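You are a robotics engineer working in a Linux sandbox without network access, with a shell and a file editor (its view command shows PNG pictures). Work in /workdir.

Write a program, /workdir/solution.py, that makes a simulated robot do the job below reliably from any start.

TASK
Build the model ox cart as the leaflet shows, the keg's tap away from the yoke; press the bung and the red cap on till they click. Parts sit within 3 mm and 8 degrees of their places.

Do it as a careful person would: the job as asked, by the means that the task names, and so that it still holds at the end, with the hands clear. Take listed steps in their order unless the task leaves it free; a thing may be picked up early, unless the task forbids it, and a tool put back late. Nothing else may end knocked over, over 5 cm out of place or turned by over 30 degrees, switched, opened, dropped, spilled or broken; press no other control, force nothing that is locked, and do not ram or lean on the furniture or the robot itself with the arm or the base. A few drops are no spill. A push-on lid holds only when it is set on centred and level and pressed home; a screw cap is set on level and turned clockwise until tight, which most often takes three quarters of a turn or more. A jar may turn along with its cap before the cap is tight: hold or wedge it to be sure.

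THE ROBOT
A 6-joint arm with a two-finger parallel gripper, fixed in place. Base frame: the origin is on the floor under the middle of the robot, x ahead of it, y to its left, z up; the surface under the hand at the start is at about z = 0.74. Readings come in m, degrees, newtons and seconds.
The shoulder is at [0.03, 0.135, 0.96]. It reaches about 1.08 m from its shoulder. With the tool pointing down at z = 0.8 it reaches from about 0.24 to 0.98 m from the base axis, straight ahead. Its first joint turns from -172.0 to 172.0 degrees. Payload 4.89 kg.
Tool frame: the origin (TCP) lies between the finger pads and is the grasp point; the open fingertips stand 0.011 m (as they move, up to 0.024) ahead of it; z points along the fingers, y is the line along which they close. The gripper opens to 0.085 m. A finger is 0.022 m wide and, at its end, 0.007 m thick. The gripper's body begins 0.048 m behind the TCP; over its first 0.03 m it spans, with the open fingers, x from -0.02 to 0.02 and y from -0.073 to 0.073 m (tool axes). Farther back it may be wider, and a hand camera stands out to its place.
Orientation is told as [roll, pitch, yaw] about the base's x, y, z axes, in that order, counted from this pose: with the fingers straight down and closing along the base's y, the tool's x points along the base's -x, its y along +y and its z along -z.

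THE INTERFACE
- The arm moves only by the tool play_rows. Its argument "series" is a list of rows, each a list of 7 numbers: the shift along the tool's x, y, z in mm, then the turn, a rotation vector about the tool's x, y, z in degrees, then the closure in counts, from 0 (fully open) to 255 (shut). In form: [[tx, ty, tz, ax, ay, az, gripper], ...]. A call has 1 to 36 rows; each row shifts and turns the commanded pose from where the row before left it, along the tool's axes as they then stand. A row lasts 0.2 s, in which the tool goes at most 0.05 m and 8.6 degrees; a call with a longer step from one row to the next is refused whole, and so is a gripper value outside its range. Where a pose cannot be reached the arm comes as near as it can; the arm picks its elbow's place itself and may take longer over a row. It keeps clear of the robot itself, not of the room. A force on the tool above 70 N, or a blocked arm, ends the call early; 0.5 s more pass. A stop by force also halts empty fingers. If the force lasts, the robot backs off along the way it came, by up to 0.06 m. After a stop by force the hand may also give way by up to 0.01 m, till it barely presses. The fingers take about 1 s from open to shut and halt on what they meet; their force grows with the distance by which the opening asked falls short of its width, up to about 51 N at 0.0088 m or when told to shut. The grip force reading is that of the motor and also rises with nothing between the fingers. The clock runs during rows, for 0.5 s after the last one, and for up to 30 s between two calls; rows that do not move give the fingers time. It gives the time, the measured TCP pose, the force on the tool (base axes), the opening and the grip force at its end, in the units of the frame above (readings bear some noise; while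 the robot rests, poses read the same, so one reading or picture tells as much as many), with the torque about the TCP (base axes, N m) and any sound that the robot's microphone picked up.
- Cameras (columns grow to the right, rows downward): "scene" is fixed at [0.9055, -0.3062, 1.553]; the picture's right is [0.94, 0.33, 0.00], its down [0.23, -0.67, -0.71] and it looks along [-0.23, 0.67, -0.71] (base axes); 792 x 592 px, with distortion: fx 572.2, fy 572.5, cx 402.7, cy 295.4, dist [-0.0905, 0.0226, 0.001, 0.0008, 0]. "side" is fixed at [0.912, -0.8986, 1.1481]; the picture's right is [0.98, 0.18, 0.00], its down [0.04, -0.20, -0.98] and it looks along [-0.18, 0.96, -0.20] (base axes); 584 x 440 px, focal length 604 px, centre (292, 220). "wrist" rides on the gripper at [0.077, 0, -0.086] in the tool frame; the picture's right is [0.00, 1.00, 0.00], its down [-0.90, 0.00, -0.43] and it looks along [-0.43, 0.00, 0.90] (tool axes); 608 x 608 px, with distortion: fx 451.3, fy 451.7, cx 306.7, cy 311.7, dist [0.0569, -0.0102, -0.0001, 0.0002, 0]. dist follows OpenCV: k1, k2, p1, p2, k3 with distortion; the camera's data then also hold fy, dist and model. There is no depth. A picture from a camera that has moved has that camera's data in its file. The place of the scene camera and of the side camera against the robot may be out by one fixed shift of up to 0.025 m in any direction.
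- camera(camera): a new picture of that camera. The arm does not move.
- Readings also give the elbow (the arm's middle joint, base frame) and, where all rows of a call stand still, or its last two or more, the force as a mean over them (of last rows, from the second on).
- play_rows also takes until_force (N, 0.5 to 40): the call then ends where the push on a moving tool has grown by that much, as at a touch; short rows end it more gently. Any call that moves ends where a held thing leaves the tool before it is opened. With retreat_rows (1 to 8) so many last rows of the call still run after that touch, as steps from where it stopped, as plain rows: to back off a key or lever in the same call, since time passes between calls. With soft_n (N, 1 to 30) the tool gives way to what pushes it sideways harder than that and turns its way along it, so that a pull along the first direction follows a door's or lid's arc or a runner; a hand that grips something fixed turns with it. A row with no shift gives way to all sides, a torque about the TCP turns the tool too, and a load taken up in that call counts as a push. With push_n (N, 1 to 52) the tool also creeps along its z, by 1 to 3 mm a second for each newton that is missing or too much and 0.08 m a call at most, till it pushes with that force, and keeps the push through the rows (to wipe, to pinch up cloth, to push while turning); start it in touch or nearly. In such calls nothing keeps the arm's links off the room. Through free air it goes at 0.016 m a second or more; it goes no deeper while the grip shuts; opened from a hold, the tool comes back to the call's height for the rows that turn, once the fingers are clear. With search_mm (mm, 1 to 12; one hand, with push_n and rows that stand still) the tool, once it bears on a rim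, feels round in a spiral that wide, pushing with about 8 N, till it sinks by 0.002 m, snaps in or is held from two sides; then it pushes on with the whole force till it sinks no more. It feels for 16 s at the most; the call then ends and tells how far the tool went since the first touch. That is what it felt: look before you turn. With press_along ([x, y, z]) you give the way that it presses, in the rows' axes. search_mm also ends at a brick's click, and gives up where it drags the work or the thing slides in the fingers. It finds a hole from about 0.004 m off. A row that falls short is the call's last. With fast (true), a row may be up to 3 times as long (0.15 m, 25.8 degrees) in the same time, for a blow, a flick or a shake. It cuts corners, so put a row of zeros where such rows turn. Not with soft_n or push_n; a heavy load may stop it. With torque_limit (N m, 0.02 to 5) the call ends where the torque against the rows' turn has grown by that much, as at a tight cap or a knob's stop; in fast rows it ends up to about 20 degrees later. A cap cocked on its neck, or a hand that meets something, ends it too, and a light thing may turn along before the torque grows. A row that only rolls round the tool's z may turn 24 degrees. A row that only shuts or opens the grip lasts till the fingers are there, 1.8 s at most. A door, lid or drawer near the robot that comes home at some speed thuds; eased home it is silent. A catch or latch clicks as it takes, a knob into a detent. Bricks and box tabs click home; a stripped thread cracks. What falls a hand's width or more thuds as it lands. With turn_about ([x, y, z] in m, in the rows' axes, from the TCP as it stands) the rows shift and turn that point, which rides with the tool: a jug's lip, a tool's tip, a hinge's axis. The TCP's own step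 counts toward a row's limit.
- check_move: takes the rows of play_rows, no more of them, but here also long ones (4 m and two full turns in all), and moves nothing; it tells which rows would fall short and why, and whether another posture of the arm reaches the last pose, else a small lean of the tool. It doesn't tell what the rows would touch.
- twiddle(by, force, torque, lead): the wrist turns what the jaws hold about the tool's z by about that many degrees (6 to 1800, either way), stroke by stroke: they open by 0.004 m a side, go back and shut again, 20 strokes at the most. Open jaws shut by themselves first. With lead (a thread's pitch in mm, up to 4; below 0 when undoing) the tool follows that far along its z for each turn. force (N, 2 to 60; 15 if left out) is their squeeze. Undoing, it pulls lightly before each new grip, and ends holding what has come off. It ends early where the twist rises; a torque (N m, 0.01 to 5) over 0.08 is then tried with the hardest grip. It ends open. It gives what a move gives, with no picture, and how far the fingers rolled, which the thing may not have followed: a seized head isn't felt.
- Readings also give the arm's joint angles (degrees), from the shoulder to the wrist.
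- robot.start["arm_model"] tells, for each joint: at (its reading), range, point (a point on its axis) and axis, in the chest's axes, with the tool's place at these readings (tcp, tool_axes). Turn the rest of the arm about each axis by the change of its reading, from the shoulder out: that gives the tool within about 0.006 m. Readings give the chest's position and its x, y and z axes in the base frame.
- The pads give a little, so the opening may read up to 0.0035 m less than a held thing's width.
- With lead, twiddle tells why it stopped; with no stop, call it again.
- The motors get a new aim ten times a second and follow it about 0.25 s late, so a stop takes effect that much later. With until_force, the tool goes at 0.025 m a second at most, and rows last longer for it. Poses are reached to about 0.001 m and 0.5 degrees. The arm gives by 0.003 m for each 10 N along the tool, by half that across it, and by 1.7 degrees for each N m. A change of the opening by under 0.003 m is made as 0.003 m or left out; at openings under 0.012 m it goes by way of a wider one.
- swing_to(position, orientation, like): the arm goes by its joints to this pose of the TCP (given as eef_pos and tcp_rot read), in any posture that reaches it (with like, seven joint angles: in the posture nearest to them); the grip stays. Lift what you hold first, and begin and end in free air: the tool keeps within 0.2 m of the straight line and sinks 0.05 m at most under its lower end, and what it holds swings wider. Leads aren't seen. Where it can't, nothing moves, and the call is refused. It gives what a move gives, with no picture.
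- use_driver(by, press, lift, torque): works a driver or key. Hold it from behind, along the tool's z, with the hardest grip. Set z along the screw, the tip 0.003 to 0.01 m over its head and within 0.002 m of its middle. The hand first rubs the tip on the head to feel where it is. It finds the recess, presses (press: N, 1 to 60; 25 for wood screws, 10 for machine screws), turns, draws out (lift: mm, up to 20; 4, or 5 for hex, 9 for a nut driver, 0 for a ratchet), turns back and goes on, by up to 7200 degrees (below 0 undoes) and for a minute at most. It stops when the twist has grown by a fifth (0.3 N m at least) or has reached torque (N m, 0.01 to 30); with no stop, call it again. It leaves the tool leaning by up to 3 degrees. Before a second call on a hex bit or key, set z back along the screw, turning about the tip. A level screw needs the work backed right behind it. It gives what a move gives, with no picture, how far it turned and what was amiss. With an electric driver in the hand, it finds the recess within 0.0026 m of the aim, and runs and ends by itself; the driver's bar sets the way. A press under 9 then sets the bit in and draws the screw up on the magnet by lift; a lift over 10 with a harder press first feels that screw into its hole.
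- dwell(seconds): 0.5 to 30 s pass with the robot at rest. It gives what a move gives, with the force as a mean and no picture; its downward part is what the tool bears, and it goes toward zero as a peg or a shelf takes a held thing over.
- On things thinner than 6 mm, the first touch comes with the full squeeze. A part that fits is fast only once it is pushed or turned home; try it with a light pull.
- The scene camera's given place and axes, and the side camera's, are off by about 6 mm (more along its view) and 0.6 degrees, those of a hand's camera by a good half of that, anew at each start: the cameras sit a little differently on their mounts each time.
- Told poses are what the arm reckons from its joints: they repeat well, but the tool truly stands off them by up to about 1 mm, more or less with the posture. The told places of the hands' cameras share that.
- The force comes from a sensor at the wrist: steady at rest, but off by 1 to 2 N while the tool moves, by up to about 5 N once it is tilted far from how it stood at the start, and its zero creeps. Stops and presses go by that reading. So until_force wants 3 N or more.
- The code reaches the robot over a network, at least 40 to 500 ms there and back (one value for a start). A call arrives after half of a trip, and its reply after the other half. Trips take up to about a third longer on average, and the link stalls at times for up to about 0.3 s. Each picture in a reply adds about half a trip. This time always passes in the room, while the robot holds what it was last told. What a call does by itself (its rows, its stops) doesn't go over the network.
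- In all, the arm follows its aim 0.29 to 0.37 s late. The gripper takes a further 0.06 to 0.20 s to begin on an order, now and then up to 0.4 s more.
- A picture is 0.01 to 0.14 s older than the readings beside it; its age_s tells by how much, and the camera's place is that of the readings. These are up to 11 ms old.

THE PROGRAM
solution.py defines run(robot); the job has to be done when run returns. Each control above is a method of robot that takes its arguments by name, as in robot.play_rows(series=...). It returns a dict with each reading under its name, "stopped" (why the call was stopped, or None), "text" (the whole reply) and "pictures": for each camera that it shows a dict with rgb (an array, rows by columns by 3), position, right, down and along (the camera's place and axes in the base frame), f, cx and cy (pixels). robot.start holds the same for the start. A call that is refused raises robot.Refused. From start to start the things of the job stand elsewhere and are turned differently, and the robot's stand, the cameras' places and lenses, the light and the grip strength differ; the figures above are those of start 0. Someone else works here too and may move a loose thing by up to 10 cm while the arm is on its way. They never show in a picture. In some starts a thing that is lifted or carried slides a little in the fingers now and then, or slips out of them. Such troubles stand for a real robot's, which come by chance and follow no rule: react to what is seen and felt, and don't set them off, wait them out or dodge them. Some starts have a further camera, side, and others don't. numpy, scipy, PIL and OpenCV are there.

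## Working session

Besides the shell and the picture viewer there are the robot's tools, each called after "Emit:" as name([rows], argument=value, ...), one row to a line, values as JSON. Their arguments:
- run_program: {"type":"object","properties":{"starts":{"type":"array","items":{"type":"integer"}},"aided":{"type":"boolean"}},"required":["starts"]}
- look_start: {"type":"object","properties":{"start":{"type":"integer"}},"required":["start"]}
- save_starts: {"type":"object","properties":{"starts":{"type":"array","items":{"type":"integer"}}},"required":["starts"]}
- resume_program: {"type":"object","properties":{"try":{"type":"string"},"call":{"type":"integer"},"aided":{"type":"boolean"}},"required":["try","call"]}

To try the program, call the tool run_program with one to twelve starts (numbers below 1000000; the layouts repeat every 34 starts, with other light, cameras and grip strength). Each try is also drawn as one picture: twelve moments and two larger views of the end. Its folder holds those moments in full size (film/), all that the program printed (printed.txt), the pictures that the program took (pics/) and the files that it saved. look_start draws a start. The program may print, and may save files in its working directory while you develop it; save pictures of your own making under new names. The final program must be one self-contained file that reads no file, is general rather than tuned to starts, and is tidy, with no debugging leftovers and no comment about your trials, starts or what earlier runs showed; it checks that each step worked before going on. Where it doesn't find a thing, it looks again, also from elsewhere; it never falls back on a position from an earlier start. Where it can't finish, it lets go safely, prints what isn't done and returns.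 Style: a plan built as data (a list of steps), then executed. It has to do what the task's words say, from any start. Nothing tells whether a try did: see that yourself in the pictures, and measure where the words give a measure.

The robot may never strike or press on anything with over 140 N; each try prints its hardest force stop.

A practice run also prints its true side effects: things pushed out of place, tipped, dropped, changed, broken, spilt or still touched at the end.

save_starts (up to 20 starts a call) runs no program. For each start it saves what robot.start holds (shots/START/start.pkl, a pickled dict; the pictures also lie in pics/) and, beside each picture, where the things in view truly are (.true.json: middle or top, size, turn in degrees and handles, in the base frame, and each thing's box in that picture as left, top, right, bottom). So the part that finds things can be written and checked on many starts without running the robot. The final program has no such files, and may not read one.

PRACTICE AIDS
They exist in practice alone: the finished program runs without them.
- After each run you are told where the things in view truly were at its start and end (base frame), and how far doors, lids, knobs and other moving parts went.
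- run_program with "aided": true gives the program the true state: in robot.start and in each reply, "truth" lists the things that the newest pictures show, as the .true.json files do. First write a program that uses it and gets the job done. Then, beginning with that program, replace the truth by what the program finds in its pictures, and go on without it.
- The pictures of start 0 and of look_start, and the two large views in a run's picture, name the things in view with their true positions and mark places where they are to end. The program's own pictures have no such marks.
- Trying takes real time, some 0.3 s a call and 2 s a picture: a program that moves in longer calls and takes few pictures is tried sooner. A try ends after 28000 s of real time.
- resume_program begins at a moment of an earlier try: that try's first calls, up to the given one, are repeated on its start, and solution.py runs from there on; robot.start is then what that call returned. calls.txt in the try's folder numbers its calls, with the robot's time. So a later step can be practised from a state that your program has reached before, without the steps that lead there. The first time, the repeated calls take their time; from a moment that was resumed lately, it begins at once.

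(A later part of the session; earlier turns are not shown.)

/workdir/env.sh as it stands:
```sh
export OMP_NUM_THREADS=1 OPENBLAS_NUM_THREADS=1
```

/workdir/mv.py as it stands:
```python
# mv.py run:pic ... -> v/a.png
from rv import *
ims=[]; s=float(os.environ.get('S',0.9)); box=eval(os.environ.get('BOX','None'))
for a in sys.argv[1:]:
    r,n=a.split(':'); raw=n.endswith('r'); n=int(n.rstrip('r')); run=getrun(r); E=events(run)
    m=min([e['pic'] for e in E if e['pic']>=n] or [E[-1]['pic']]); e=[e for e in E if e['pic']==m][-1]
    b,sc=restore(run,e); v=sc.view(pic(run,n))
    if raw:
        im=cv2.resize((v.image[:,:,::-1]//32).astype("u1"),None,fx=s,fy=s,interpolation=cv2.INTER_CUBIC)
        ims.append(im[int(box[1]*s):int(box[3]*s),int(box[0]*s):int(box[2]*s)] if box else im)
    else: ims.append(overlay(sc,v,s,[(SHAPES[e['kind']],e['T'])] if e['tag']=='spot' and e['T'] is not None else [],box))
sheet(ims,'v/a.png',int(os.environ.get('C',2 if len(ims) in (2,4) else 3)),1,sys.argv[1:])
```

```bash
cd /workdir && . ./env.sh && cat src/c_models.py
```

```text
# ---------------------------------------------------------------- the kit, its racks and the gripper

TABLE, REACH = 740.0, 1170.0
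ACROSS = pose(R=np.c_[Y, Z, X])
STAKE_HOLES = [(x, y) for x in (-109, -45, 19) for y in (-41, 41)]
RACK_HOLES = [(x, y) for x in (-50, 0, 50) for y in (-25, 25)]


def frame_shape():
    s = Shape()
    s.box((-155, 155), (-100, 100), (0, 14.6), "dark")
    s.prism([(-130, -50), (39.5, -50), (62.5, -36.2), (86, -8.7), (86, 8.7), (62.5, 36.2), (39.5, 50), (-130, 50)],
            90, 104, "bed")
    s.box((86, 152.3), (-8.7, 8.7), (90, 104), "bed")
    s.box((130.4, 140.4), (-5, 5), (104, 115.6), "pale")
    s.lathe([(2.75, 115.6), (2.75, 125), (2, 126)], "pale", pose((135.4, 0, 0)))
    for hole in STAKE_HOLES:
        s.opening(circle(4.85, 16) + hole, 104)
    for x in (-73, -17):
        s.opening(rectangle(x - 5.5, x + 5.5, -14.5, 14.5), 104)
    for side in (-1, 1):
        s.lathe([(8, 50), (8, 102), (5.7, 105)], "pale", lying(side * Y, at=(-45, 0, 78)), 32)
        s.bore(3.1, side * 91.8, 0, 8, pose((-45, 0, 78), turn(Z, 90)))
    s.lathe([(12.5, -50), (12.5, 50)], None, lying(Y, at=(-45, 0, 78)))
    s.lathe([(5.8, 14.6), (5.8, 90)], None, pose((105.5, 0, 0)))
    s.box((-65, -25), (-25, 25), (14.6, 90), seen=False)
    return s.done()


def wheel_rack_shape():
    s = Shape()
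    s.box((-55, 55), (-60, 60), (0, 7), "blue")
    for y in (-49, -27, 27, 49):
        s.box((-50, 50), (y - 3.7, y + 3.7), (7, 27), "blue")
    return s.done()


def stake_rack_shape():
    s = Shape()
    s.box((-70, 140), (-45, 45), (0, 28), "blue")
    for y in (-25, 25):
        s.opening(circle(3.3, 12) + (110, y), 28)
    return s.done()


def board_shape():
    s = Shape()
    s.box((-215, 25), (-90, 90), (0, 18), "blue")
    for x in (-185, -135):
        s.opening(rectangle(x - 6, x + 6, -62.8, -33.2), 18)
    s.opening(circle(6.5, 16) + (-60, 50), 18)
    for y in (28.5, 71.5):
        s.box((-164.5, -105.5), (y - 3.5, y + 3.5), (18, 23), "blue")
    s.box((-9, 9), (-11, 11), (18, 52), "blue", seen=False)
    return s.done()


def leaflet_shape():
    s = Shape()
    s.box((-214, 214), (0, 315), (-1, 1), "white", pose((0, 0, 1), turn(X, 59)))
    s.box((-214, 214), (0, 190), (0, 2), "white")
    for x in (-140, 140):
        s.prism([(0, 0), (190, 0), (103, 171)], x - 1, x + 1, None, ACROSS, seen=False)
    return s.done()


def hem_shape():
    """The white strip along which a leaflet's stand meets the table."""
    s = Shape()
    s.box((-214, 214), (0, 16), (0, 2), "white", seen=False)
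    return s.done()


def wheel_shape():
    s = Shape()
    s.lathe([(58, -6), (58, 6)], "dark", n=64)
    s.lathe([(14, -15), (14, 15)], "bed")
    for side in (-1, 1):
        s.opening(circle(8.65), 15, lying(side * Z, Y))
    return s.done().repaint("iron", lambda x, y, z: np.hypot(x, y) > 55)


def peg_shape(head, shank, paint):
    s = Shape()
    s.lathe(head, paint)
    s.lathe(shank, paint, rings=[0])
    return s.done()


def saddle_shape():
    s = Shape()
    s.prism(mirrored([(29, 0), (29, 21), (26, 21), (13, 8)]), -7, 7, "pale", ACROSS)
    s.prism(mirrored([(11.5, -11), (14, -8.5), (14, 0)]), -4.8, 4.8, "pale", ACROSS)
    return s.done()


def keg_shape(body):
    s = Shape()
    half = [(28.5, 10), (27.8, 25), (27.4, 31.2), (25.9, 41), (25.3, 47.2), (23.9, 50.2)]
    s.lathe([(r, -x) for r, x in half[::-1]] + half, "oak" if body else None, lying(X), 48,
            [0, 1, 2, 3, 4, 7, 8, 9, 10, 11], body)
    s.bore(6.25, 0, 0, 28.5, np.eye(4))
    s.lathe([(2.9, -71), (2.9, -50.2)], "brass", lying(X, at=(0, 0, -11.2)), 12, [])
    s.lathe([(4.4, -15), (4.4, -4)], "brass", pose((-60, 0, 0)), 12)
    s.box((-61, -59), (-7.4, 7.4), (-3.7, 3.9), "brass")
    s.lathe([(2.9, -21), (2.9, -11.2)], "brass", pose((-71, 0, 0)), 12, [0])
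    return s.done().repaint("iron", lambda x, y, z: (np.abs(np.abs(np.abs(x) - 36) - 8) < 3) & (np.hypot(y, z) > 24))


def yoke_shape():
    s = Shape()
    s.prism(mirrored([(18, 0), (34, 4), (56, 4), (72, -1), (72, 13), (56, 18), (34, 18), (18, 14)]), -10, 10,
            "pale", ACROSS)
    s.opening(rectangle(-5.7, 5.7, -5.7, 5.7), 14)
    for y in (-61.2, -29, 29, 61.2):
        s.lathe([(2.2, -25), (2.2, 3)], "dark", pose((0, y, 0)), 12, [0])
    return s.done()


def cap_shape():
    s = Shape()
    s.lathe([(9, 0), (9, 12), (8.2, 15.4), (5.8, 18.1), (2.3, 19.7), (0.5, 20)], "red")
    return s.done()


def fingertip(opening):
    """How far the fingertips stand ahead of the TCP."""
    return np.sqrt(57.5 ** 2 - (opening / 2 - 5.7) ** 2) - 33.0


@functools.cache
def pads_shape(opening):
    """The two finger pads, in the tool frame."""
    s = Shape()
    a = np.radians(np.arange(0, 91, 15))
    outline = mirrored([(11, -37.4), *np.c_[6 + 5 * np.cos(a), 5 * np.sin(a) - 5]])
    for side in (-1, 1):
        T = pose((0, side * opening / 2, fingertip(opening)), np.c_[side * X, Z, -side * Y])
        s.prism(outline, -6.5, -1.5, T=T)
        metal = len(s.lines)
        s.prism(outline, -1.5, 0, T=T)
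        for line in s.lines[metal:]:
            line[:, 12] = 0
        s.box((-7, 7), (-40, -9), (-13.5, -5.5), T=T, seen=False)
        s.box((-7, 7), (-60, -38.4), (-30, -2), T=T, seen=False)
    return s.done()


@functools.cache
def hand_shape(opening, camera=True):
    """The room that the gripper takes up, in the tool frame."""
    s, w, t = Shape(), opening / 2, fingertip(opening)
    for side in (-1, 1):
        T = pose(R=np.c_[side * Y, Z, side * X])
        s.box((w, w + 7.5), (t - 38, t), (-11, 11), T=T, seen=False)
        s.prism([(w + 6, t - 40), (w + 20, t - 40), (w + 14, t - 14), (w + 6, t - 6)], -9, 9, T=T, seen=False)
        s.prism([(w, t - 60), (w + 35, t - 60), (w + 35, t - 46), (w + 20, t - 35), (w, t - 38)], -16, 16,
                T=T, seen=False)
        s.solid([(y, z, x) for x in (-21, 21) for y, z in
                 [(0, -98), (72, -98), (76, -70), (w + 35, t - 50), (w + 2, t - 46), (0, -60)]], T=T)
    if camera:
        s.lathe([(48, -200), (48, -100), (42, -70), (30, -50)], n=32, seen=False)
        s.box((20, 98), (-24, 24), (-118, -68), seen=False)
        s.box((-62, -20), (-24, 24), (-140, -90), seen=False)
    return s.done()


SHAPES = {
    "frame": frame_shape(), "wheel rack": wheel_rack_shape(), "stake rack": stake_rack_shape(),
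    "board": board_shape(), "leaflet": leaflet_shape(), "hem": hem_shape(),
    "wheel": wheel_shape(), "saddle": saddle_shape(),
    "keg": keg_shape(True), "fittings": keg_shape(False), "yoke": yoke_shape(), "cap": cap_shape(),
    "pin": peg_shape([(6.5, 0), (6.5, 18), (4.2, 20)], [(1.1, -22), (2.75, -18), (2.75, 0)], "brass"),
    "bung": peg_shape([(9, 0), (9, 15), (7, 17)], [(4.3, -8), (5.75, -6), (5.75, 0)], "dark"),
    "stake": peg_shape([(6.5, 0), (6, 71), (4.1, 75)], [(3, -12), (4.5, -10), (4.5, 0)], "pale"),
}

# Where the racks hold things upright.
SEATS = {
    "wheel": [("wheel rack", lying(Y, at=(0, y, 65))) for y in (-38, 38)],
    "stake": [("stake rack", pose((x, y, 28))) for x, y in RACK_HOLES],
    "pin": [("stake rack", pose((110, y, 28))) for y in (-25, 25)],
    "saddle": [("board", pose((x, -48, 18))) for x in (-185, -135)],
    "bung": [("board", pose((-60, 50, 18)))],
    "yoke": [("board", pose((0, 0, 52)))],
}
RACKS = {"board": "yoke", "stake rack": "stake", "wheel rack": "wheel"}


def stocked(rack):
    """A rack together with the parts that come in it."""
    s = Shape()
    for shape, T in [(SHAPES[rack], np.eye(4))] + [(SHAPES[RACKS[rack]], T) for _, T in SEATS[RACKS[rack]]]:
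        for solid, paint in zip(shape.solids, shape.paints):
            s.solid(solid, paint, T)
        s.line(T, *np.split(shape.edges[:, :12], 4, 1), shape.edges[:, 12])
    return s.done()


SHAPES.update({"full " + rack: stocked(rack) for rack in RACKS})


def resting(kind, *turns):
    """Poses in which a thing lies on level ground, with its middle over the origin."""
    shape = SHAPES[kind]
    return [pose(-R @ shape.middle * (1, 1, 0) - (shape.corners @ R[2]).min() * Z, R) for R in turns]


UPRIGHT, ON_SIDE, ON_END, ON_HEAD = np.eye(3), turn(Y, 90), turn(X, 90), turn(Y, 180)
RESTS = {kind: resting(kind, *turns) for kind, turns in {
    **{kind: [UPRIGHT] for kind in SHAPES},
    "wheel": [UPRIGHT, ON_SIDE], "pin": [ON_SIDE], "bung": [ON_SIDE, ON_HEAD, UPRIGHT], "stake": [ON_SIDE],
    "cap": [UPRIGHT, ON_SIDE], "saddle": [UPRIGHT, ON_SIDE, ON_END, ON_HEAD], "yoke": [ON_SIDE, ON_END, ON_HEAD, UPRIGHT],
    "keg": [ON_SIDE] + [turn(X, roll) for roll in np.arange(0, 360, 22.5)]}.items()}
STEADY_RESTS = {kind: rests[:-1] if kind in ("bung", "yoke") else rests for kind, rests in RESTS.items()}
```

```bash
cd /workdir && . ./env.sh && S=0.9 C=2 python mv.py 13_0:67 13_0:68r 13_29:68 13_29:69r
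```

```text
(no output)
```

View /workdir/v/a.png

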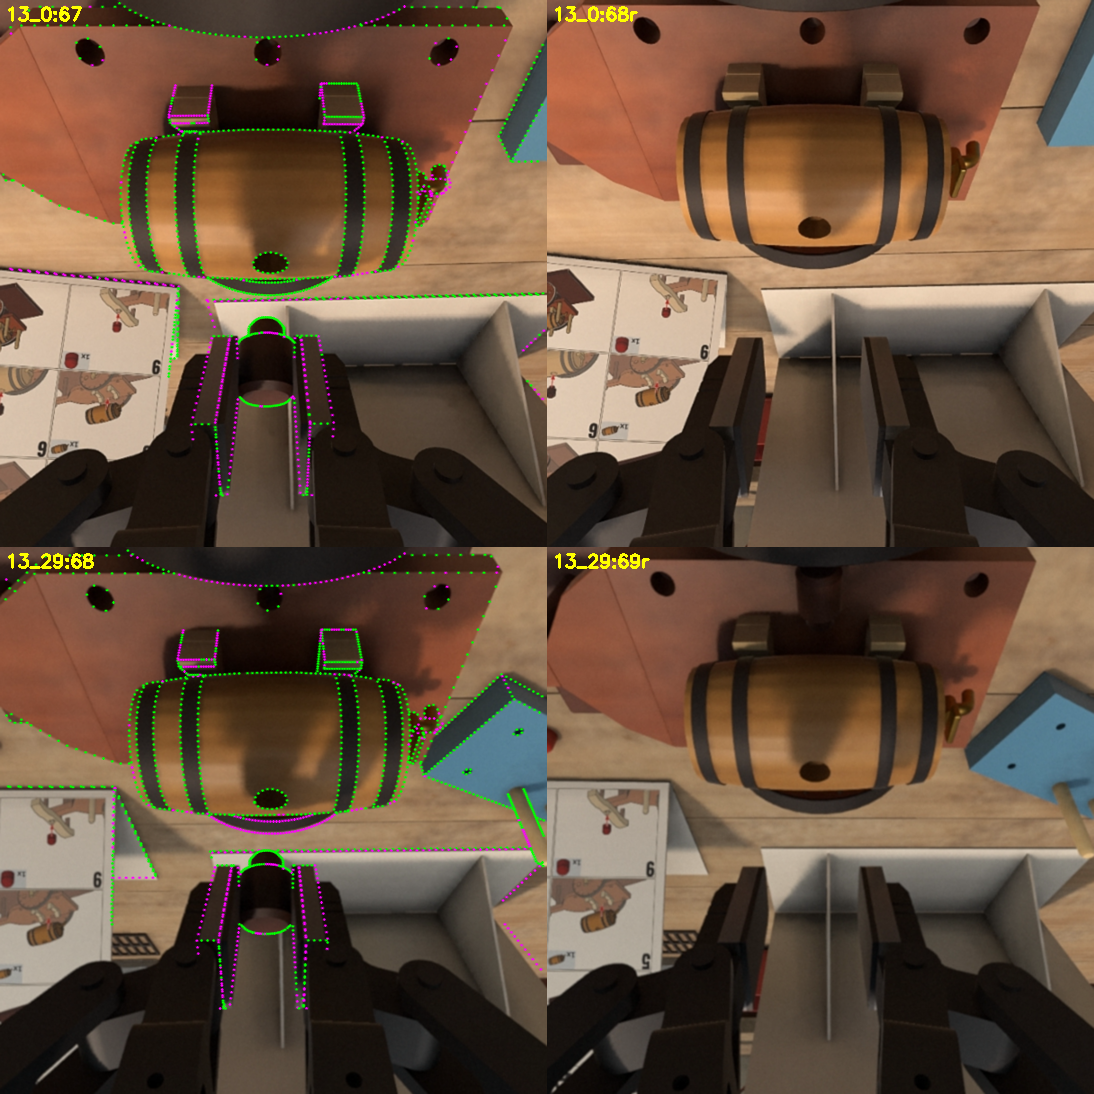

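```bash
cd /workdir && for f in runs/01[0-3]_start*/log.txt; do echo "== $f"; awk '/take (bung|cap)/{k=$5; t=$0; sub(/.*tilt/,"tilt",t); on=1} /take (stake|keg|yoke|saddle|pin|wheel)/{on=0} on&&(/feel (9|12|20) /||/feel 4 /||/sits (bung|cap)/||/push/||/TEXT/||/PRINT/){ if(t){print k, t; t=""}; $1="";$2="";$3=""; sub(/before.*after/,""); print}' $f | sed 's/array(//g; s/  */ /g' | cut -c1-130 | head -24; done 2>&1 | head -330
```

```text
== runs/010_start12/log.txt
bung tilt 53 37 ((0, 0, 13.5), [0., 1., 0.]), 18) open 29 29
 feel 9 True [-0.29 -0.34 8.85 0.26 -0.37 0.17] [-0.5 0.8 1.3]
 feel 9 True [ 0.08 -0.16 9.34 0.3 -0.13 -0.16] [-0.4 0. 1.7]
 feel 9 True [ 0.05 0.04 8.97 -0.05 -0.01 -0.03] [-0.2 0.2 0.7]
 PRINT fit bung: the bung does not go in
 feel 9 False [-0.29 -0.01 2.51 0.04 -0.24 -0.05] [-0.8 1.4 4.2]
bung tilt 53 37 ((0, 0, 13.5), [0., 1., 0.]), 18) open 29 29
 feel 9 True [ 0.21 -0.43 9.09 0.26 -0.12 -0.1 ] [-0.6 0.5 1.4]
 feel 9 True [ 0.16 0.34 9.47 -0.34 -0.05 0.28] [-1. -0.1 1.3]
 feel 9 True [-0.52 -0.33 9.42 0.19 -0.37 -0.19] [-0.9 -0.5 2.1]
 PRINT fit bung: the bung does not go in
 TEXT stopped in row 23: the held thing left the tool; the commanded pose is now the measured one ['heard: thud'] [-0.2, 1.0, -1.1
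bung tilt 15 0 ((0, 0, 4.5), [0., 0., 1.]), 25) open 36 36
 feel 9 False [ 0.19 -1.28 2.37 0.22 -0.03 -0.06] [-1.2 -0.7 8.7]
bung tilt 60 30 ((0, 0, 11), [0., 1., 0.]), 18) open 29 29
 feel 9 True [-0.31 -0.57 9.04 -0.11 -0.14 -0.05] [-1.4 0.4 1.3]
 feel 9 True [0.03 0.55 9.11 0.13 0.08 0.42] [-0.4 0.2 1.4]
 feel 9 True [ 0.37 0.11 9.29 0.39 -0.3 0.08] [-1.2 0.9 1.4]
 PRINT fit bung: the bung does not go in
 feel 9 False [-0.38 -0.51 2.4 0.21 0.24 0.02] [-0.8 -1.6 8.5]
bung tilt 60 30 ((0, 0, 11), [0., 1., 0.]), 18) open 29 29
 feel 9 True [-0.45 -0.61 9.34 0.09 -0.43 -0.16] [-1.3 -0.3 1.5]
 feel 9 True [ 0.18 -0.1 9.23 -0.02 -0.11 0.24] [-0.3 0.4 1.4]
 feel 9 True [-0.15 0.07 9.21 0.33 0.09 -0.13] [-1.4 -0.1 1.7]
== runs/011_start1/log.txt
== runs/011_start10/log.txt
bung tilt 45 45 ((0, 0, 13.5), [0., 1., 0.]), 18) open 29 29
 feel 9 True [-1. -0.42 8.95 0.1 -0. 0.01] [-1.7 0.8 3.5]
 sits bung False 0.7 [-0.63 -0.04 2.55] [ 2.4 -12.19 -0. ]
 sits bung True 0.91 [-2. 0.23 2. ] [ 2.76 -12.53 -0. ]
 sits bung True 0.9 [-1.16 0.65 -0.37] [ -0.76 -11.55 0. ]
 feel 4 True [-0.25 0.03 15.65 0.05 0.12 0.17] [-0.1 -0.2 1.7]
 push 15 [ 0.7 -0.4 -1.6] [-2.2 -3.6 14.9]
 TEXT None ['heard: snap'] [-3.9, -4.3, 30.1]
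 push 30 [-0.5 -0. -3. ] [-3.9 -4.3 30.1]
 sits bung False 0.37 [-1.27 0.28 0.59] [ 0.81 -7.77 -0. ]
 sits bung False 0.0 [-1.27 0.28 0.59] [ 0.81 -7.77 -0. ]
 sits bung False 0.54 [-2.6 -0.3 -0.55] [ 1.44 -12.53 -0. ]
 PRINT check cart: out of place: saddle, saddle, keg, bung
 PRINT fit saddle: a saddle is not to be seen
 PRINT fit saddle: a saddle is not to be seen
 PRINT fit saddle: a saddle is not to be seen
 PRINT fit saddle: a saddle is not to be seen
 PRINT fit saddle: a saddle is not to be seen
 PRINT fit saddle: a saddle is not to be seen
 PRINT fit saddle: a saddle is not to be seen
 PRINT fit saddle: a saddle is not to be seen
 PRINT fit saddle: a saddle is not to be seen
 PRINT fit saddle: a saddle is not to be seen
 PRINT Not done: fit saddle, fit saddle, fit keg, fit bung, press bung, check cart, fit stake, fit stake, fit stake, fit stake, fi
== runs/011_start11/log.txt
== runs/011_start12/log.txt
== runs/011_start14/log.txt
bung tilt 0 0 ((0, 0, 8.5), [0., 1., 0.]), 18) open 29 29
 PRINT fit bung: the bung is not where it was
bung tilt 52 37 ((0, 0, 13.5), [0., 1., 0.]), 18) open 29 29
 feel 9 True [-0.63 0.36 7.56 -0.52 -0.16 -0.12] [-0.1 1.1 0.6]
 sits bung True 0.85 [-0.07 -0.63 5.01] [2.05 0.84 0. ]
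 sits bung True 0.89 [ 0.36 -0.51 5.07] [ 2.16 -2.62 -0. ]
 feel 4 True [ 0.68 -0.06 12.1 0.12 -0.01 -0.16] [0.4 2.3 1. ]
 TEXT None ['heard: snap'] [-1.5, 1.4, 13.0]
 push 15 [-0.6 -0.3 -5.5] [-1.5 1.4 13. ]
 sits bung True 0.93 [-0.08 -0.04 -0.05] [-0.21 0.17 -0. ]
 PRINT check cart: out of place: saddle, saddle
 PRINT fit saddle: a saddle is not to be seen
 PRINT fit saddle: a saddle is not to be seen
 PRINT fit saddle: a saddle is not to be seen
 PRINT fit saddle: a saddle is not to be seen
 PRINT fit saddle: a saddle is not to be seen
 PRINT fit saddle: a saddle is not to be seen
 PRINT fit saddle: a saddle is not to be seen
 PRINT fit saddle: a saddle is not to be seen
 PRINT fit saddle: a saddle is not to be seen
 PRINT fit saddle: a saddle is not to be seen
 PRINT Not done: fit saddle, fit saddle, check cart, fit stake, fit stake, fit stake, fit stake, fit stake, fit stake, fit yoke, f
== runs/011_start15/log.txt
== runs/011_start17/log.txt
== runs/011_start18/log.txt
== runs/011_start20/log.txt
== runs/011_start4/log.txt
== runs/011_start6/log.txt
== runs/011_start8/log.txt
== runs/012_start1/log.txt
== runs/012_start16/log.txt
bung tilt 53 37 ((0, 0, 13.5), [0., 1., 0.]), 18) open 29 29
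 feel 9 True [-0.15 0.34 6.83 -0.25 -0.09 0.02] [ 0.5 -0.9 0.5]
 sits bung True 0.82 [-0.28 -0.16 5.3 ] [ 0.7 -0.81 0. ]
 sits bung True 0.92 [-0.08 -0.06 5.09] [ 1.17 -5.52 0. ]
 feel 4 True [ 0.92 1.07 9.62 -0.14 0.01 0.24] [ 0.7 -0.2 1. ]
 push 3 [ 0.2 1. -0.2] [ 0.5 -0.7 3.1]
 push 10 [ 0.6 0. -0.5] [-0.6 -0.4 9.2]
 TEXT None ['heard: snap'] [-1.3, -1.1, 19.4]
 push 20 [ 0.1 0.4 -5.2] [-1.3 -1.1 19.4]
 sits bung True 0.95 [ 0.42 0.03 -0.25] [ 0.31 0.7 -0. ]
== runs/012_start21/log.txt
bung tilt 60 30 ((0, 0, 11), [0., 1., 0.]), 18) open 29 29
 feel 9 True [ 0.15 0.13 8.84 0.53 -0.26 0.09] [-1.4 -0.9 2.7]
 sits bung True 0.81 [ 0.13 -0.32 8.34] [ 3.12 -2.19 0. ]
 sits bung True 0.89 [-0.07 -0.35 8.01] [ 3.19 -4.62 -0. ]
 feel 4 True [ 0.35 -0.32 9.88 -0.16 0.39 0.01] [-0.8 -1. 2.1]
 push 3 [-0.1 -0.9 -0.2] [-0.4 -0.7 2.8]
 push 10 [ 0.4 -0.7 -1.2] [-0.8 0.7 10. ]
 push 20 [-0.2 0.5 -1.31] [-0.9 -0.1 21. ]
 push 32 [ 0.4 -0.1 -1.8] [-1.9 -0.9 32. ]
 TEXT None ['heard: snap'] [-2.7, -0.9, 42.8]
 push 44 [ 0.3 0.2 -5. ] [-2.7 -0.9 42.8]
 sits bung True 0.87 [ 0. 0.01 -0.32] [ 0.47 -0.62 0. ]
== runs/012_start24/log.txt
bung tilt 52 37 ((0, 0, 13.5), [0., 1., 0.]), 18) open 29 29
 feel 9 True [ 0.29 0.56 8.42 0.22 -0.45 0.28] [-0.2 0.6 1.4]
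 sits bung True 0.84 [-0.03 -0.16 8.23] [ 2.63 -2.8 0. ]
 sits bung True 0.84 [-0.16 -0.23 7.78] [ 2.2 -4.52 -0. ]
 feel 4 True [ 0.11 -0.47 9.09 0.3 -0.07 0.05] [-0.3 0.1 0.7]
 push 3 [-0.6 -0.9 -0.5] [-0.2 1.1 3.8]
 push 10 [ 0.1 0.5 -0.8] [-0.4 0.6 9.1]
 TEXT None ['heard: snap'] [-1.2, 0.2, 18.2]
 push 20 [ 0. -0.2 -6.3] [-1.2 0.2 18.2]
 sits bung True 0.82 [-0.58 -0.06 -0.38] [-0.44 -1.69 0. ]
== runs/012_start29/log.txt
bung tilt 30 60 ((0, 0, 13.5), [0., 1., 0.]), 18) open 29 29
 feel 9 True [-0.23 -0.05 6.49 0.1 0.19 0.12] [1.7 0.7 4.8]
 sits bung True 0.8 [-0.01 0.19 6.06] [ 1.7 0.63 -0. ]
 sits bung True 0.91 [0.31 0.03 7.65] [1.73 3.28 0. ]
 feel 4 True [ 0.12 -0.04 8.64 -0.03 0.08 0.22] [0.3 0.4 2.8]
 push 10 [ 0.2 0.2 -1.1] [0.2 0.4 9.8]
 TEXT None ['heard: snap'] [0.3, 1.1, 13.5]
 push 20 [-0.2 -0.4 -6.4] [ 0.3 1.1 13.5]
 sits bung True 0.81 [0.09 0.26 0. ] [-2.1 0.04 -0. ]
== runs/012_start3/log.txt
== runs/012_start5/log.txt
bung tilt 53 38 ((0, 0, 13.5), [0., 1., 0.]), 18) open 29 29
 feel 9 True [-0.28 -0.66 9.93 0.22 -0.17 0.1 ] [-1.1 -0.3 3.2]
 sits bung True 0.82 [0.18 0.19 8.51] [-1.39 -3.07 -0. ]
 sits bung True 0.88 [-0.12 0.15 8.17] [-1.69 -5.57 0. ]
 feel 4 True [ 0.01 -0.18 8.92 -0.16 0.56 -0.31] [-0.3 0.9 2. ]
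 push 3 [-1.7 -1. 0. ] [0.5 1. 3. ]
 push 10 [-0.1 0.1 -1.6] [0. 0.9 9.1]
 push 20 [ 0.4 0.7 -1.8] [-0.6 0.4 17.3]
 TEXT None ['heard: snap'] [-1.5, 0.4, 32.0]
 push 32 [ 0.6 -0.1 -5.3] [-1.5 0.4 32. ]
 sits bung True 0.94 [ 0. -0.03 -0.25] [-0.28 0.03 -0. ]
cap tilt 2 0 ((0, 0, 7.5), [0., 1., 0.]), 18) open 29 29
 feel 9 True [-0.02 0.63 4.78 -0.23 0.11 -0.43] [0. 1.1 1.7]
 sits cap True 0.87 [ 0.38 -0.31 2.06] [-0.47 -0.01 0. ]
 sits cap True 0.9 [ 0.43 -0.31 1.9 ] [-0.29 0.28 0. ]
 feel 4 True [ 0.06 0.25 8.95 -0.1 -0.36 0.09] [0. 0.6 1.5]
 TEXT None ['heard: snap'] [-1.5, 0.1, 9.6]
 push 10 [ 0.5 -0. -1.3] [-1.5 0.1 9.6]
 sits bung True 0.94 [ 0.71 0.02 -0.02] [-0.04 1.88 0. ]
 sits cap True 0.96 [0.02 0.07 1.15] [-0.29 -0.17 -0. ]
 PRINT The ox cart is built.
== runs/012_start7/log.txt
bung tilt 45 45 ((0, 0, 13.5), [0., 1., 0.]), 18) open 29 29
 feel 9 True [ 0.58 0.12 8.16 -0.05 -0.37 0.04] [ 0.1 -2.3 1. ]
 sits bung True 0.72 [0.05 0.71 7.34] [-4.85 5.31 0. ]
 sits bung True 0.85 [0.3 0.34 6.06] [-4.92 4.35 -0. ]
 feel 4 True [ 0.7 -0.12 10.94 -0.28 0.28 0.06] [-0.4 -0.7 0.9]
 push 3 [ 2. 0.7 -0.7] [-0.3 -1.3 2.3]
 push 10 [ 0.3 -0.7 -1.5] [ 0.6 -2. 10.3]
 push 20 [ 0.1 0.3 -2.09] [ 0. -2.3 16.9]
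 TEXT None ['heard: snap'] [-2.0, -2.2, 30.6]
 push 32 [ 0.9 0.3 -5.09] [-2. -2.2 30.6]
 PRINT check cart: the keg is out of place
cap tilt 1 0 ((0, 0, 7.5), [0., 1., 0.]), 18) open 29 29
 feel 9 True [ 0.21 -0.37 10.22 0.07 0.14 -0.11] [-1.1 -1.4 0.1]
 sits cap False 0.84 [ 0.18 -0.28 2.11] [-1.95 -0.27 0. ]
 sits cap True 0.86 [-0.25 -0.2 2.89] [-1.36 -0.12 -0. ]
 sits cap True 0.92 [0.08 0.25 1.61] [-1.66 -0.6 -0. ]
 feel 4 True [ 0.42 0.15 9.53 -0.1 -0.17 0.16] [-1.1 -1.2 0.5]
 TEXT None ['heard: snap'] [-2.5, -1.4, 10.6]
 push 10 [ 0.3 -0. -1.5] [-2.5 -1.4 10.6]
 sits bung True 0.87 [-0. 0.27 -0.14] [-2.05 0.25 0. ]
 sits cap True 0.94 [0.18 0.27 1.05] [ 0.42 -0.32 -0. ]
 PRINT The ox cart is built.
== runs/013_start0/log.txt
bung tilt 60 30 ((0, 0, 11), [0., 1., 0.]), 18) open 29 29
 feel 9 True [ 0.22 0.54 10.56 0.18 -0.34 0.05] [0.4 0. 1.5]
 TEXT None ['heard: thud'] [0.8, 0.0, -0.2]
 TEXT None ['heard: thud, thud, thud'] [0.2, -0.5, -0.3]
 sits bung False 0.05 [-0.34 -0.32 8.84] [ 0.15 0.17 -0. ]
 sits bung False 0.0 [-0.34 -0.32 8.84] [ 0.15 0.17 -0. ]
 PRINT fit bung: a bung is not to be seen
 PRINT fit bung: a bung is not to be seen
 PRINT fit bung: a bung is not to be seen
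 PRINT fit bung: a bung is not to be seen
 PRINT fit bung: a bung is not to be seen
 PRINT fit bung: a bung is not to be seen
 PRINT fit bung: a bung is not to be seen
 PRINT fit bung: a bung is not to be seen
 PRINT fit bung: a bung is not to be seen
 PRINT fit bung: a bung is not to be seen
 PRINT Not done: fit bung, press bung, check cart, fit stake, fit stake, fit stake, fit stake, fit stake, fit stake, fit yoke, fit
== runs/013_start1/log.txt
bung tilt 60 30 ((0, 0, 11), [0., 1., 0.]), 18) open 29 29
 feel 9 True [ 0.55 0.33 8.41 -0.35 -0.6 -0.04] [-0.6 0.2 2.8]
 sits bung True 0.82 [0.21 0.25 8.56] [-1.54 -2.69 0. ]
 sits bung True 0.9 [0.06 0.16 8.14] [-1.52 -4.92 0. ]
 feel 4 True [ 0.25 0.06 8.5 -0.11 -0.35 0.32] [0.2 1.1 1.9]
 push 3 [-0.1 0.9 0.2] [0.5 0.7 2.8]
 push 10 [ 0.3 0. -1.6] [ 0.1 0.3 10.6]
 push 20 [ 0.1 0.4 -1.8] [-0.3 -0.4 19.1]
 TEXT None ['heard: snap'] [-1.2, -2.0, 32.6]
 push 32 [ 0.3 0.2 -5.2] [-1.2 -2. 32.6]
 sits bung True 0.94 [-0.14 0.04 -0.22] [ 0.3 -0.54 0. ]
cap tilt 1 0 ((0, 0, 7.5), [0., 1., 0.]), 18) open 29 29
 feel 9 False [ 0.78 0.01 3.34 -0.03 0. 0.22] [ 2.4 -1.1 7.9]
 sits cap True 0.93 [-0.21 0.2 0.86] [-0.25 -2.64 -0. ]
 sits cap True 0.92 [-0.2 0.11 0.74] [-0.68 -2.36 0. ]
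 feel 4 True [ 0.21 -0.51 10.12 -0.04 0.01 0.02] [-0.1 0.4 1.7]
 TEXT None ['heard: snap'] [-1.6, 0.0, 8.8]
 push 10 [ 0.4 0.4 -1.2] [-1.6 0. 8.8]
 PRINT check cart: the keg is out of place
== runs/013_start16/log.txt
bung tilt 53 38 ((0, 0, 13.5), [0., 1., 0.]), 18) open 29 29
 feel 9 True [-1.28 -0.02 6.6 0.15 0. 0.11] [ 0.4 -1.2 0.8]
 sits bung True 0.89 [-0.19 -0.51 5.29] [ 3.54 -0.88 -0. ]
 sits bung True 0.9 [-0.07 -0.43 5.18] [ 4.01 -5.74 0. ]
 feel 4 True [ 0.63 0.2 9.21 -0.09 0.09 0.03] [0.3 0.2 0.8]
 push 3 [-0.2 1.6 0.2] [ 1.2 -0.7 2.8]
 push 10 [ 0.1 0.3 -0.7] [ 0.4 -0.4 10.3]
 TEXT None ['heard: snap'] [-0.9, -1.0, 19.2]
 push 20 [ 0.1 0.2 -5.2] [-0.9 -1. 19.2]
 sits bung True 0.93 [-0.17 0.07 -0.17] [ 0.17 -0.45 0. ]
cap tilt 0 0 ((0, 0, 7.5), [0., 1., 0.]), 18) open 29 29
 feel 9 False [ 0.58 -0.05 4.23 0. -0.09 0.06] [-0.9 -0.2 7.9]
 sits cap True 0.93 [ 0.08 -0.05 2.69] [ 0.05 0.03 -0. ]
 sits cap True 0.91 [ 0.11 -0.1 2.65] [-0.69 -0.14 -0. ]
 feel 4 True [ 0.02 -0.11 8.34 -0.07 0.05 -0.07] [0.1 0.3 0.6]
 TEXT None ['heard: snap'] [-1.8, -0.9, 10.3]
 push 10 [-0.2 -0.1 -1.3] [-1.8 -0.9 10.3]
 sits bung True 0.92 [ 0.46 0.06 -0.06] [ 0.1 1.78 -0. ]
 sits cap True 0.96 [-0.14 0.24 1. ] [-0.69 -0.81 0. ]
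 PRINT The ox cart is built.
== runs/013_start17/log.txt
bung tilt 45 45 ((0, 0, 13.5), [0., 1., 0.]), 18) open 29 29
 feel 9 True [ 0.36 -0.29 7.35 0.15 0.21 -0.06] [-0.8 1. 1.4]
 sits bung True 0.51 [-0.09 0.12 2.93] [-1.53 -0.08 0. ]
 sits bung False 0.9 [-0.07 0.17 7.38] [-2.15 -3.78 0. ]
 sits bung True 0.92 [ 0.13 -0.06 8.62] [-2.07 -0.63 0. ]
 feel 4 True [-0.17 0.12 6.2 0.01 0.08 -0. ] [-0.4 -0.6 1.7]
 push 10 [ 0.4 0. -1. ] [-0.9 -0.9 9.9]
 TEXT None ['heard: snap'] [-1.0, -0.8, 15.8]
 push 20 [-0.5 -0.1 -6. ] [-1. -0.8 15.8]
 sits bung True 0.93 [ 0.06 -0.18 -0.17] [-0.5 0.06 0. ]
cap tilt 0 0 ((0, 0, 7.5), [0., 1., 0.]), 18) open 29 29
 feel 9 True [-0.02 -0.23 8.06 0.16 0.05 0.04] [-1.3 -1.8 -0.2]
 sits cap False 0.92 [0.09 0.3 1.62] [-0.08 0.55 0. ]
 sits cap True 0.89 [0.05 0.23 2.67] [-0.87 -0.63 -0. ]
 sits cap True 0.86 [0.25 0.12 2.66] [-0.66 -1.34 -0. ]
 feel 4 True [-0.24 -0.08 8.05 0.15 -0.04 0.1 ] [-0.2 -1.1 1.2]
 TEXT None ['heard: snap'] [-1.5, -2.3, 8.6]
 push 10 [ 0.5 0.4 -1.4] [-1.5 -2.3 8.6]
 sits bung True 0.94 [ 0.03 -0.34 0.04] [ 0.44 -0.07 0. ]
 sits cap True 0.91 [-0.07 -0.15 1.24] [-0.05 -0.51 -0. ]
 PRINT The ox cart is built.
== runs/013_start2/log.txt
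bung tilt 30 60 ((0, 0, 13.5), [0., 1., 0.]), 18) open 29 29
 PRINT fit bung: the bung is not where it was
bung tilt 60 30 ((0, 0, 11), [0., 1., 0.]), 18) open 29 29
 feel 9 True [ 0.64 0.01 9.43 0.26 -0.52 -0.11] [-1.8 -1.3 1.5]
 sits bung True 0.79 [ 0.32 -0.03 8.38] [ 0.19 -0.78 0. ]
 sits bung True 0.93 [0.06 0.01 7.46] [ 0.22 -3.67 0. ]
 feel 4 True [ 0.47 0.3 9.78 -0.31 0.49 0.27] [ 0.1 -0.1 1. ]
 push 10 [-0. 0.1 -1.5] [-0.2 0.3 9.7]
 push 20 [ 0.4 0.3 -0.8] [-1.1 -0.2 19.7]
 push 32 [ 0.1 0.6 -2.1] [-1.7 -1.9 31.5]
 TEXT None ['heard: snap'] [-3.5, -1.8, 43.7]
 push 44 [ 0.3 -0.2 -4.3] [-3.5 -1.8 43.7]
 sits bung True 0.9 [ 0.47 0.01 -0.25] [-0.16 1.15 -0. ]
cap tilt 0 0 ((0, 0, 7.5), [0., 1., 0.]), 18) open 29 29
 feel 9 False [-0.17 -0.03 3.53 -0.2 -0.31 -0.11] [1.6 0.5 6.3]
 sits cap True 0.89 [-0.2 -0.11 1.29] [-0.29 2.04 0. ]
 sits cap True 0.91 [-0.11 -0.11 0.95] [-0.45 1.97 -0. ]
 feel 4 True [-0.22 0.01 9.8 0.12 0.07 0.17] [ 0.3 -0.4 1.5]
 TEXT None ['heard: snap'] [-1.3, -1.4, 10.6]
 push 10 [ 0.2 -0.1 -1.4] [-1.3 -1.4 10.6]
 sits bung True 0.93 [ 0.43 0.01 -0.15] [-0.52 1.48 0. ]
 sits cap True 0.9 [0.04 0.27 0.96] [0.22 0.13 0. ]
 PRINT The ox cart is built.
== runs/013_start21/log.txt
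bung tilt 60 30 ((0, 0, 11), [0., 1., 0.]), 18) open 29 29
 feel 9 True [ 0.71 0.1 9.19 0.3 -0.46 -0.1 ] [-0.6 -0.5 2.5]
 sits bung True 0.87 [ 0.2 -0.33 8.16] [ 2.27 -0.51 0. ]
 sits bung True 0.87 [ 0.24 -0.21 6.24] [ 2.55 -8.08 0. ]
 feel 4 True [-0.08 0.09 11.51 -0.45 0.1 0.11] [ 0.2 -0.5 1.6]
 push 3 [-0.7 -1.1 -0. ] [0.6 0.6 3.1]
 push 10 [-0.3 -0.1 -1.1] [1.3 0.2 9.8]
 push 20 [ 1. -0.1 -1.1] [ 0.7 1.2 19.3]
 push 32 [ 0.5 0.6 -1.91] [-0.6 0.2 31.5]
 TEXT None ['heard: snap'] [-0.4, -0.8, 44.6]
 push 44 [-0.2 -0.4 -5.1] [-0.4 -0.8 44.6]
 sits bung True 0.91 [-0.32 -0. -0.38] [ 0.39 -0.77 -0. ]
cap tilt 0 0 ((0, 0, 7.5), [0., 1., 0.]), 18) open 29 29
 feel 9 False [ 0.19 -0.19 3.37 0.08 -0.33 0.13] [ 1.9 -2.5 8. ]
 sits cap True 0.87 [0.14 0.2 1.73] [-0.72 1. 0. ]
 sits cap True 0.86 [0.38 0.21 0.87] [-0.42 1.89 -0. ]
 feel 4 True [ 0.11 -0.2 10.31 0.05 -0.11 0.01] [-0.4 -1.2 1.5]
 TEXT None ['heard: snap'] [-0.8, -1.2, 8.1]
 push 10 [ 0.2 -0.5 -1.4] [-0.8 -1.2 8.1]
 sits bung True 0.87 [-0.15 -0.02 -0.26] [ 0.36 -0.33 -0. ]
 sits cap True 0.92 [-0.08 0.45 1.38] [ 0.4 -0.29 0. ]
 PRINT The ox cart is built.
== runs/013_start24/log.txt
bung tilt 60 30 ((0, 0, 11), [0., 1., 0.]), 18) open 29 29
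 feel 9 True [-0.35 0.33 9.58 0.19 -0.45 0.08] [-0.3 0.3 1.6]
 sits bung True 0.5 [-0.08 -0.75 6.82] [ 6.37 -1.2 0. ]
 sits bung True 0.4 [-0.09 -0.03 8.82] [ 3.97 -0.01 0. ]
 feel 4 True [ 0.93 0.18 6.87 -0.12 0.07 0.05] [-0.7 0. 0.8]
 push 10 [-0.5 -0.2 -0.5] [-0.9 1.3 10.2]
 push 20 [-0.1 0.5 -0.6] [-1.2 0.5 20.2]
 push 32 [ 1. 0.4 -0.6] [-1.3 0. 32.4]
 push 44 [ 0.2 0. -0.4] [-2.6 0.4 45.1]
 push 52 [0.3 0.1 0. ] [-3.6 -0.1 52.5]
 push 52 [-0.2 -0.1 -0.1] [-1.6 -0.3 50.6]
 sits bung False 0.24 [-0.09 -0.03 8.82] [ 3.97 -0.01 -0. ]
 sits bung False 0.75 [-1.74 -2.62 4.43] [ 19.15 -12.19 0. ]
 PRINT press bung: the bung did not click
 sits bung False 0.78 [-1.34 -0.67 -0.88] [ 13.12 -16.91 0. ]
 sits bung True 0.88 [-1.74 -2.35 4.54] [ 18.7 -13.06 0. ]
 feel 4 True [ 0.33 0.26 12.41 0.1 0.1 -0.05] [-0.4 0.1 0.7]
 push 3 [-2.8 -8.9 -0.3] [-0.8 0.3 3.1]
 push 10 [ 0.6 -0.5 -0.6] [ 0.5 -1.3 9.3]
 TEXT None ['heard: snap'] [-1.4, -2.8, 18.0]
 push 20 [ 0.4 -0.2 -5.9] [-1.4 -2.8 18. ]
 PRINT check cart: the keg is out of place
cap tilt 15 15 ((0, 0, 7.5), [0., 1., 0.]), 18) open 29 29
 feel 9 True [ 0.02 0.28 5.26 -0.09 -0.1 -0. ] [ 0.5 -0.3 0.9]
== runs/013_start29/log.txt
bung tilt 60 30 ((0, 0, 11), [0., 1., 0.]), 18) open 29 29
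```

```bash
cd /workdir && grep -n "PRINT" runs/013_start17/log.txt runs/013_start9/log.txt runs/013_start3/log.txt | cut -c1-150; cat build.py ed.py
```

```text
runs/013_start17/log.txt:31:[57 p22 334s] PRINT fit wheel: the frame is not where it was
runs/013_start17/log.txt:226:[371 p97 1118s] PRINT fit stake: the stake does not go in
runs/013_start17/log.txt:252:[412 p105 1178s] PRINT fit stake: the stake does not go in
runs/013_start17/log.txt:327:[549 p139 1380s] PRINT fit yoke: the arm was stopped on its way
runs/013_start17/log.txt:391:[621 p158 1521s] PRINT The ox cart is built.
runs/013_start9/log.txt:45:[86 p28 395s] PRINT fit pin: the fingers did not get hold of the pin
runs/013_start9/log.txt:112:[216 p59 711s] PRINT fit keg: the arm was stopped on its way
runs/013_start9/log.txt:140:[273 p72 845s] PRINT fit bung: the fingers did not get hold of the bung
runs/013_start9/log.txt:177:[326 p85 980s] PRINT check cart: the keg is out of place
runs/013_start9/log.txt:330:[511 p128 1305s] PRINT The ox cart is built.
runs/013_start3/log.txt:44:[80 p28 401s] PRINT fit pin: the pin is not where it was
runs/013_start3/log.txt:162:[287 p79 925s] PRINT check cart: the keg is out of place
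runs/013_start3/log.txt:264:[426 p110 1221s] PRINT fit yoke: the arm was stopped on its way
runs/013_start3/log.txt:334:[512 p131 1364s] PRINT The ox cart is built.
import glob,sys
fs=sorted(glob.glob('/workdir/src/[a-y]_*.py'))+(['/workdir/src/z_dev.py'] if 'final' not in sys.argv else [])
s=''.join(open(f).read() for f in fs)+''.join('\n'+a+'\n' for a in sys.argv[1:] if a!='final')
open('/workdir/solution.py','w').write(s); compile(s,'s','exec'); print(len(s.splitlines()),'lines')
def sub(f,a,b,n=1):
    f='/workdir/src/'+[x for x in __import__('os').listdir('/workdir/src') if x.startswith(f+'_')][0]
    s=open(f).read(); assert s.count(a)==n,(f,a,s.count(a)); open(f,'w').write(s.replace(a,b))
```

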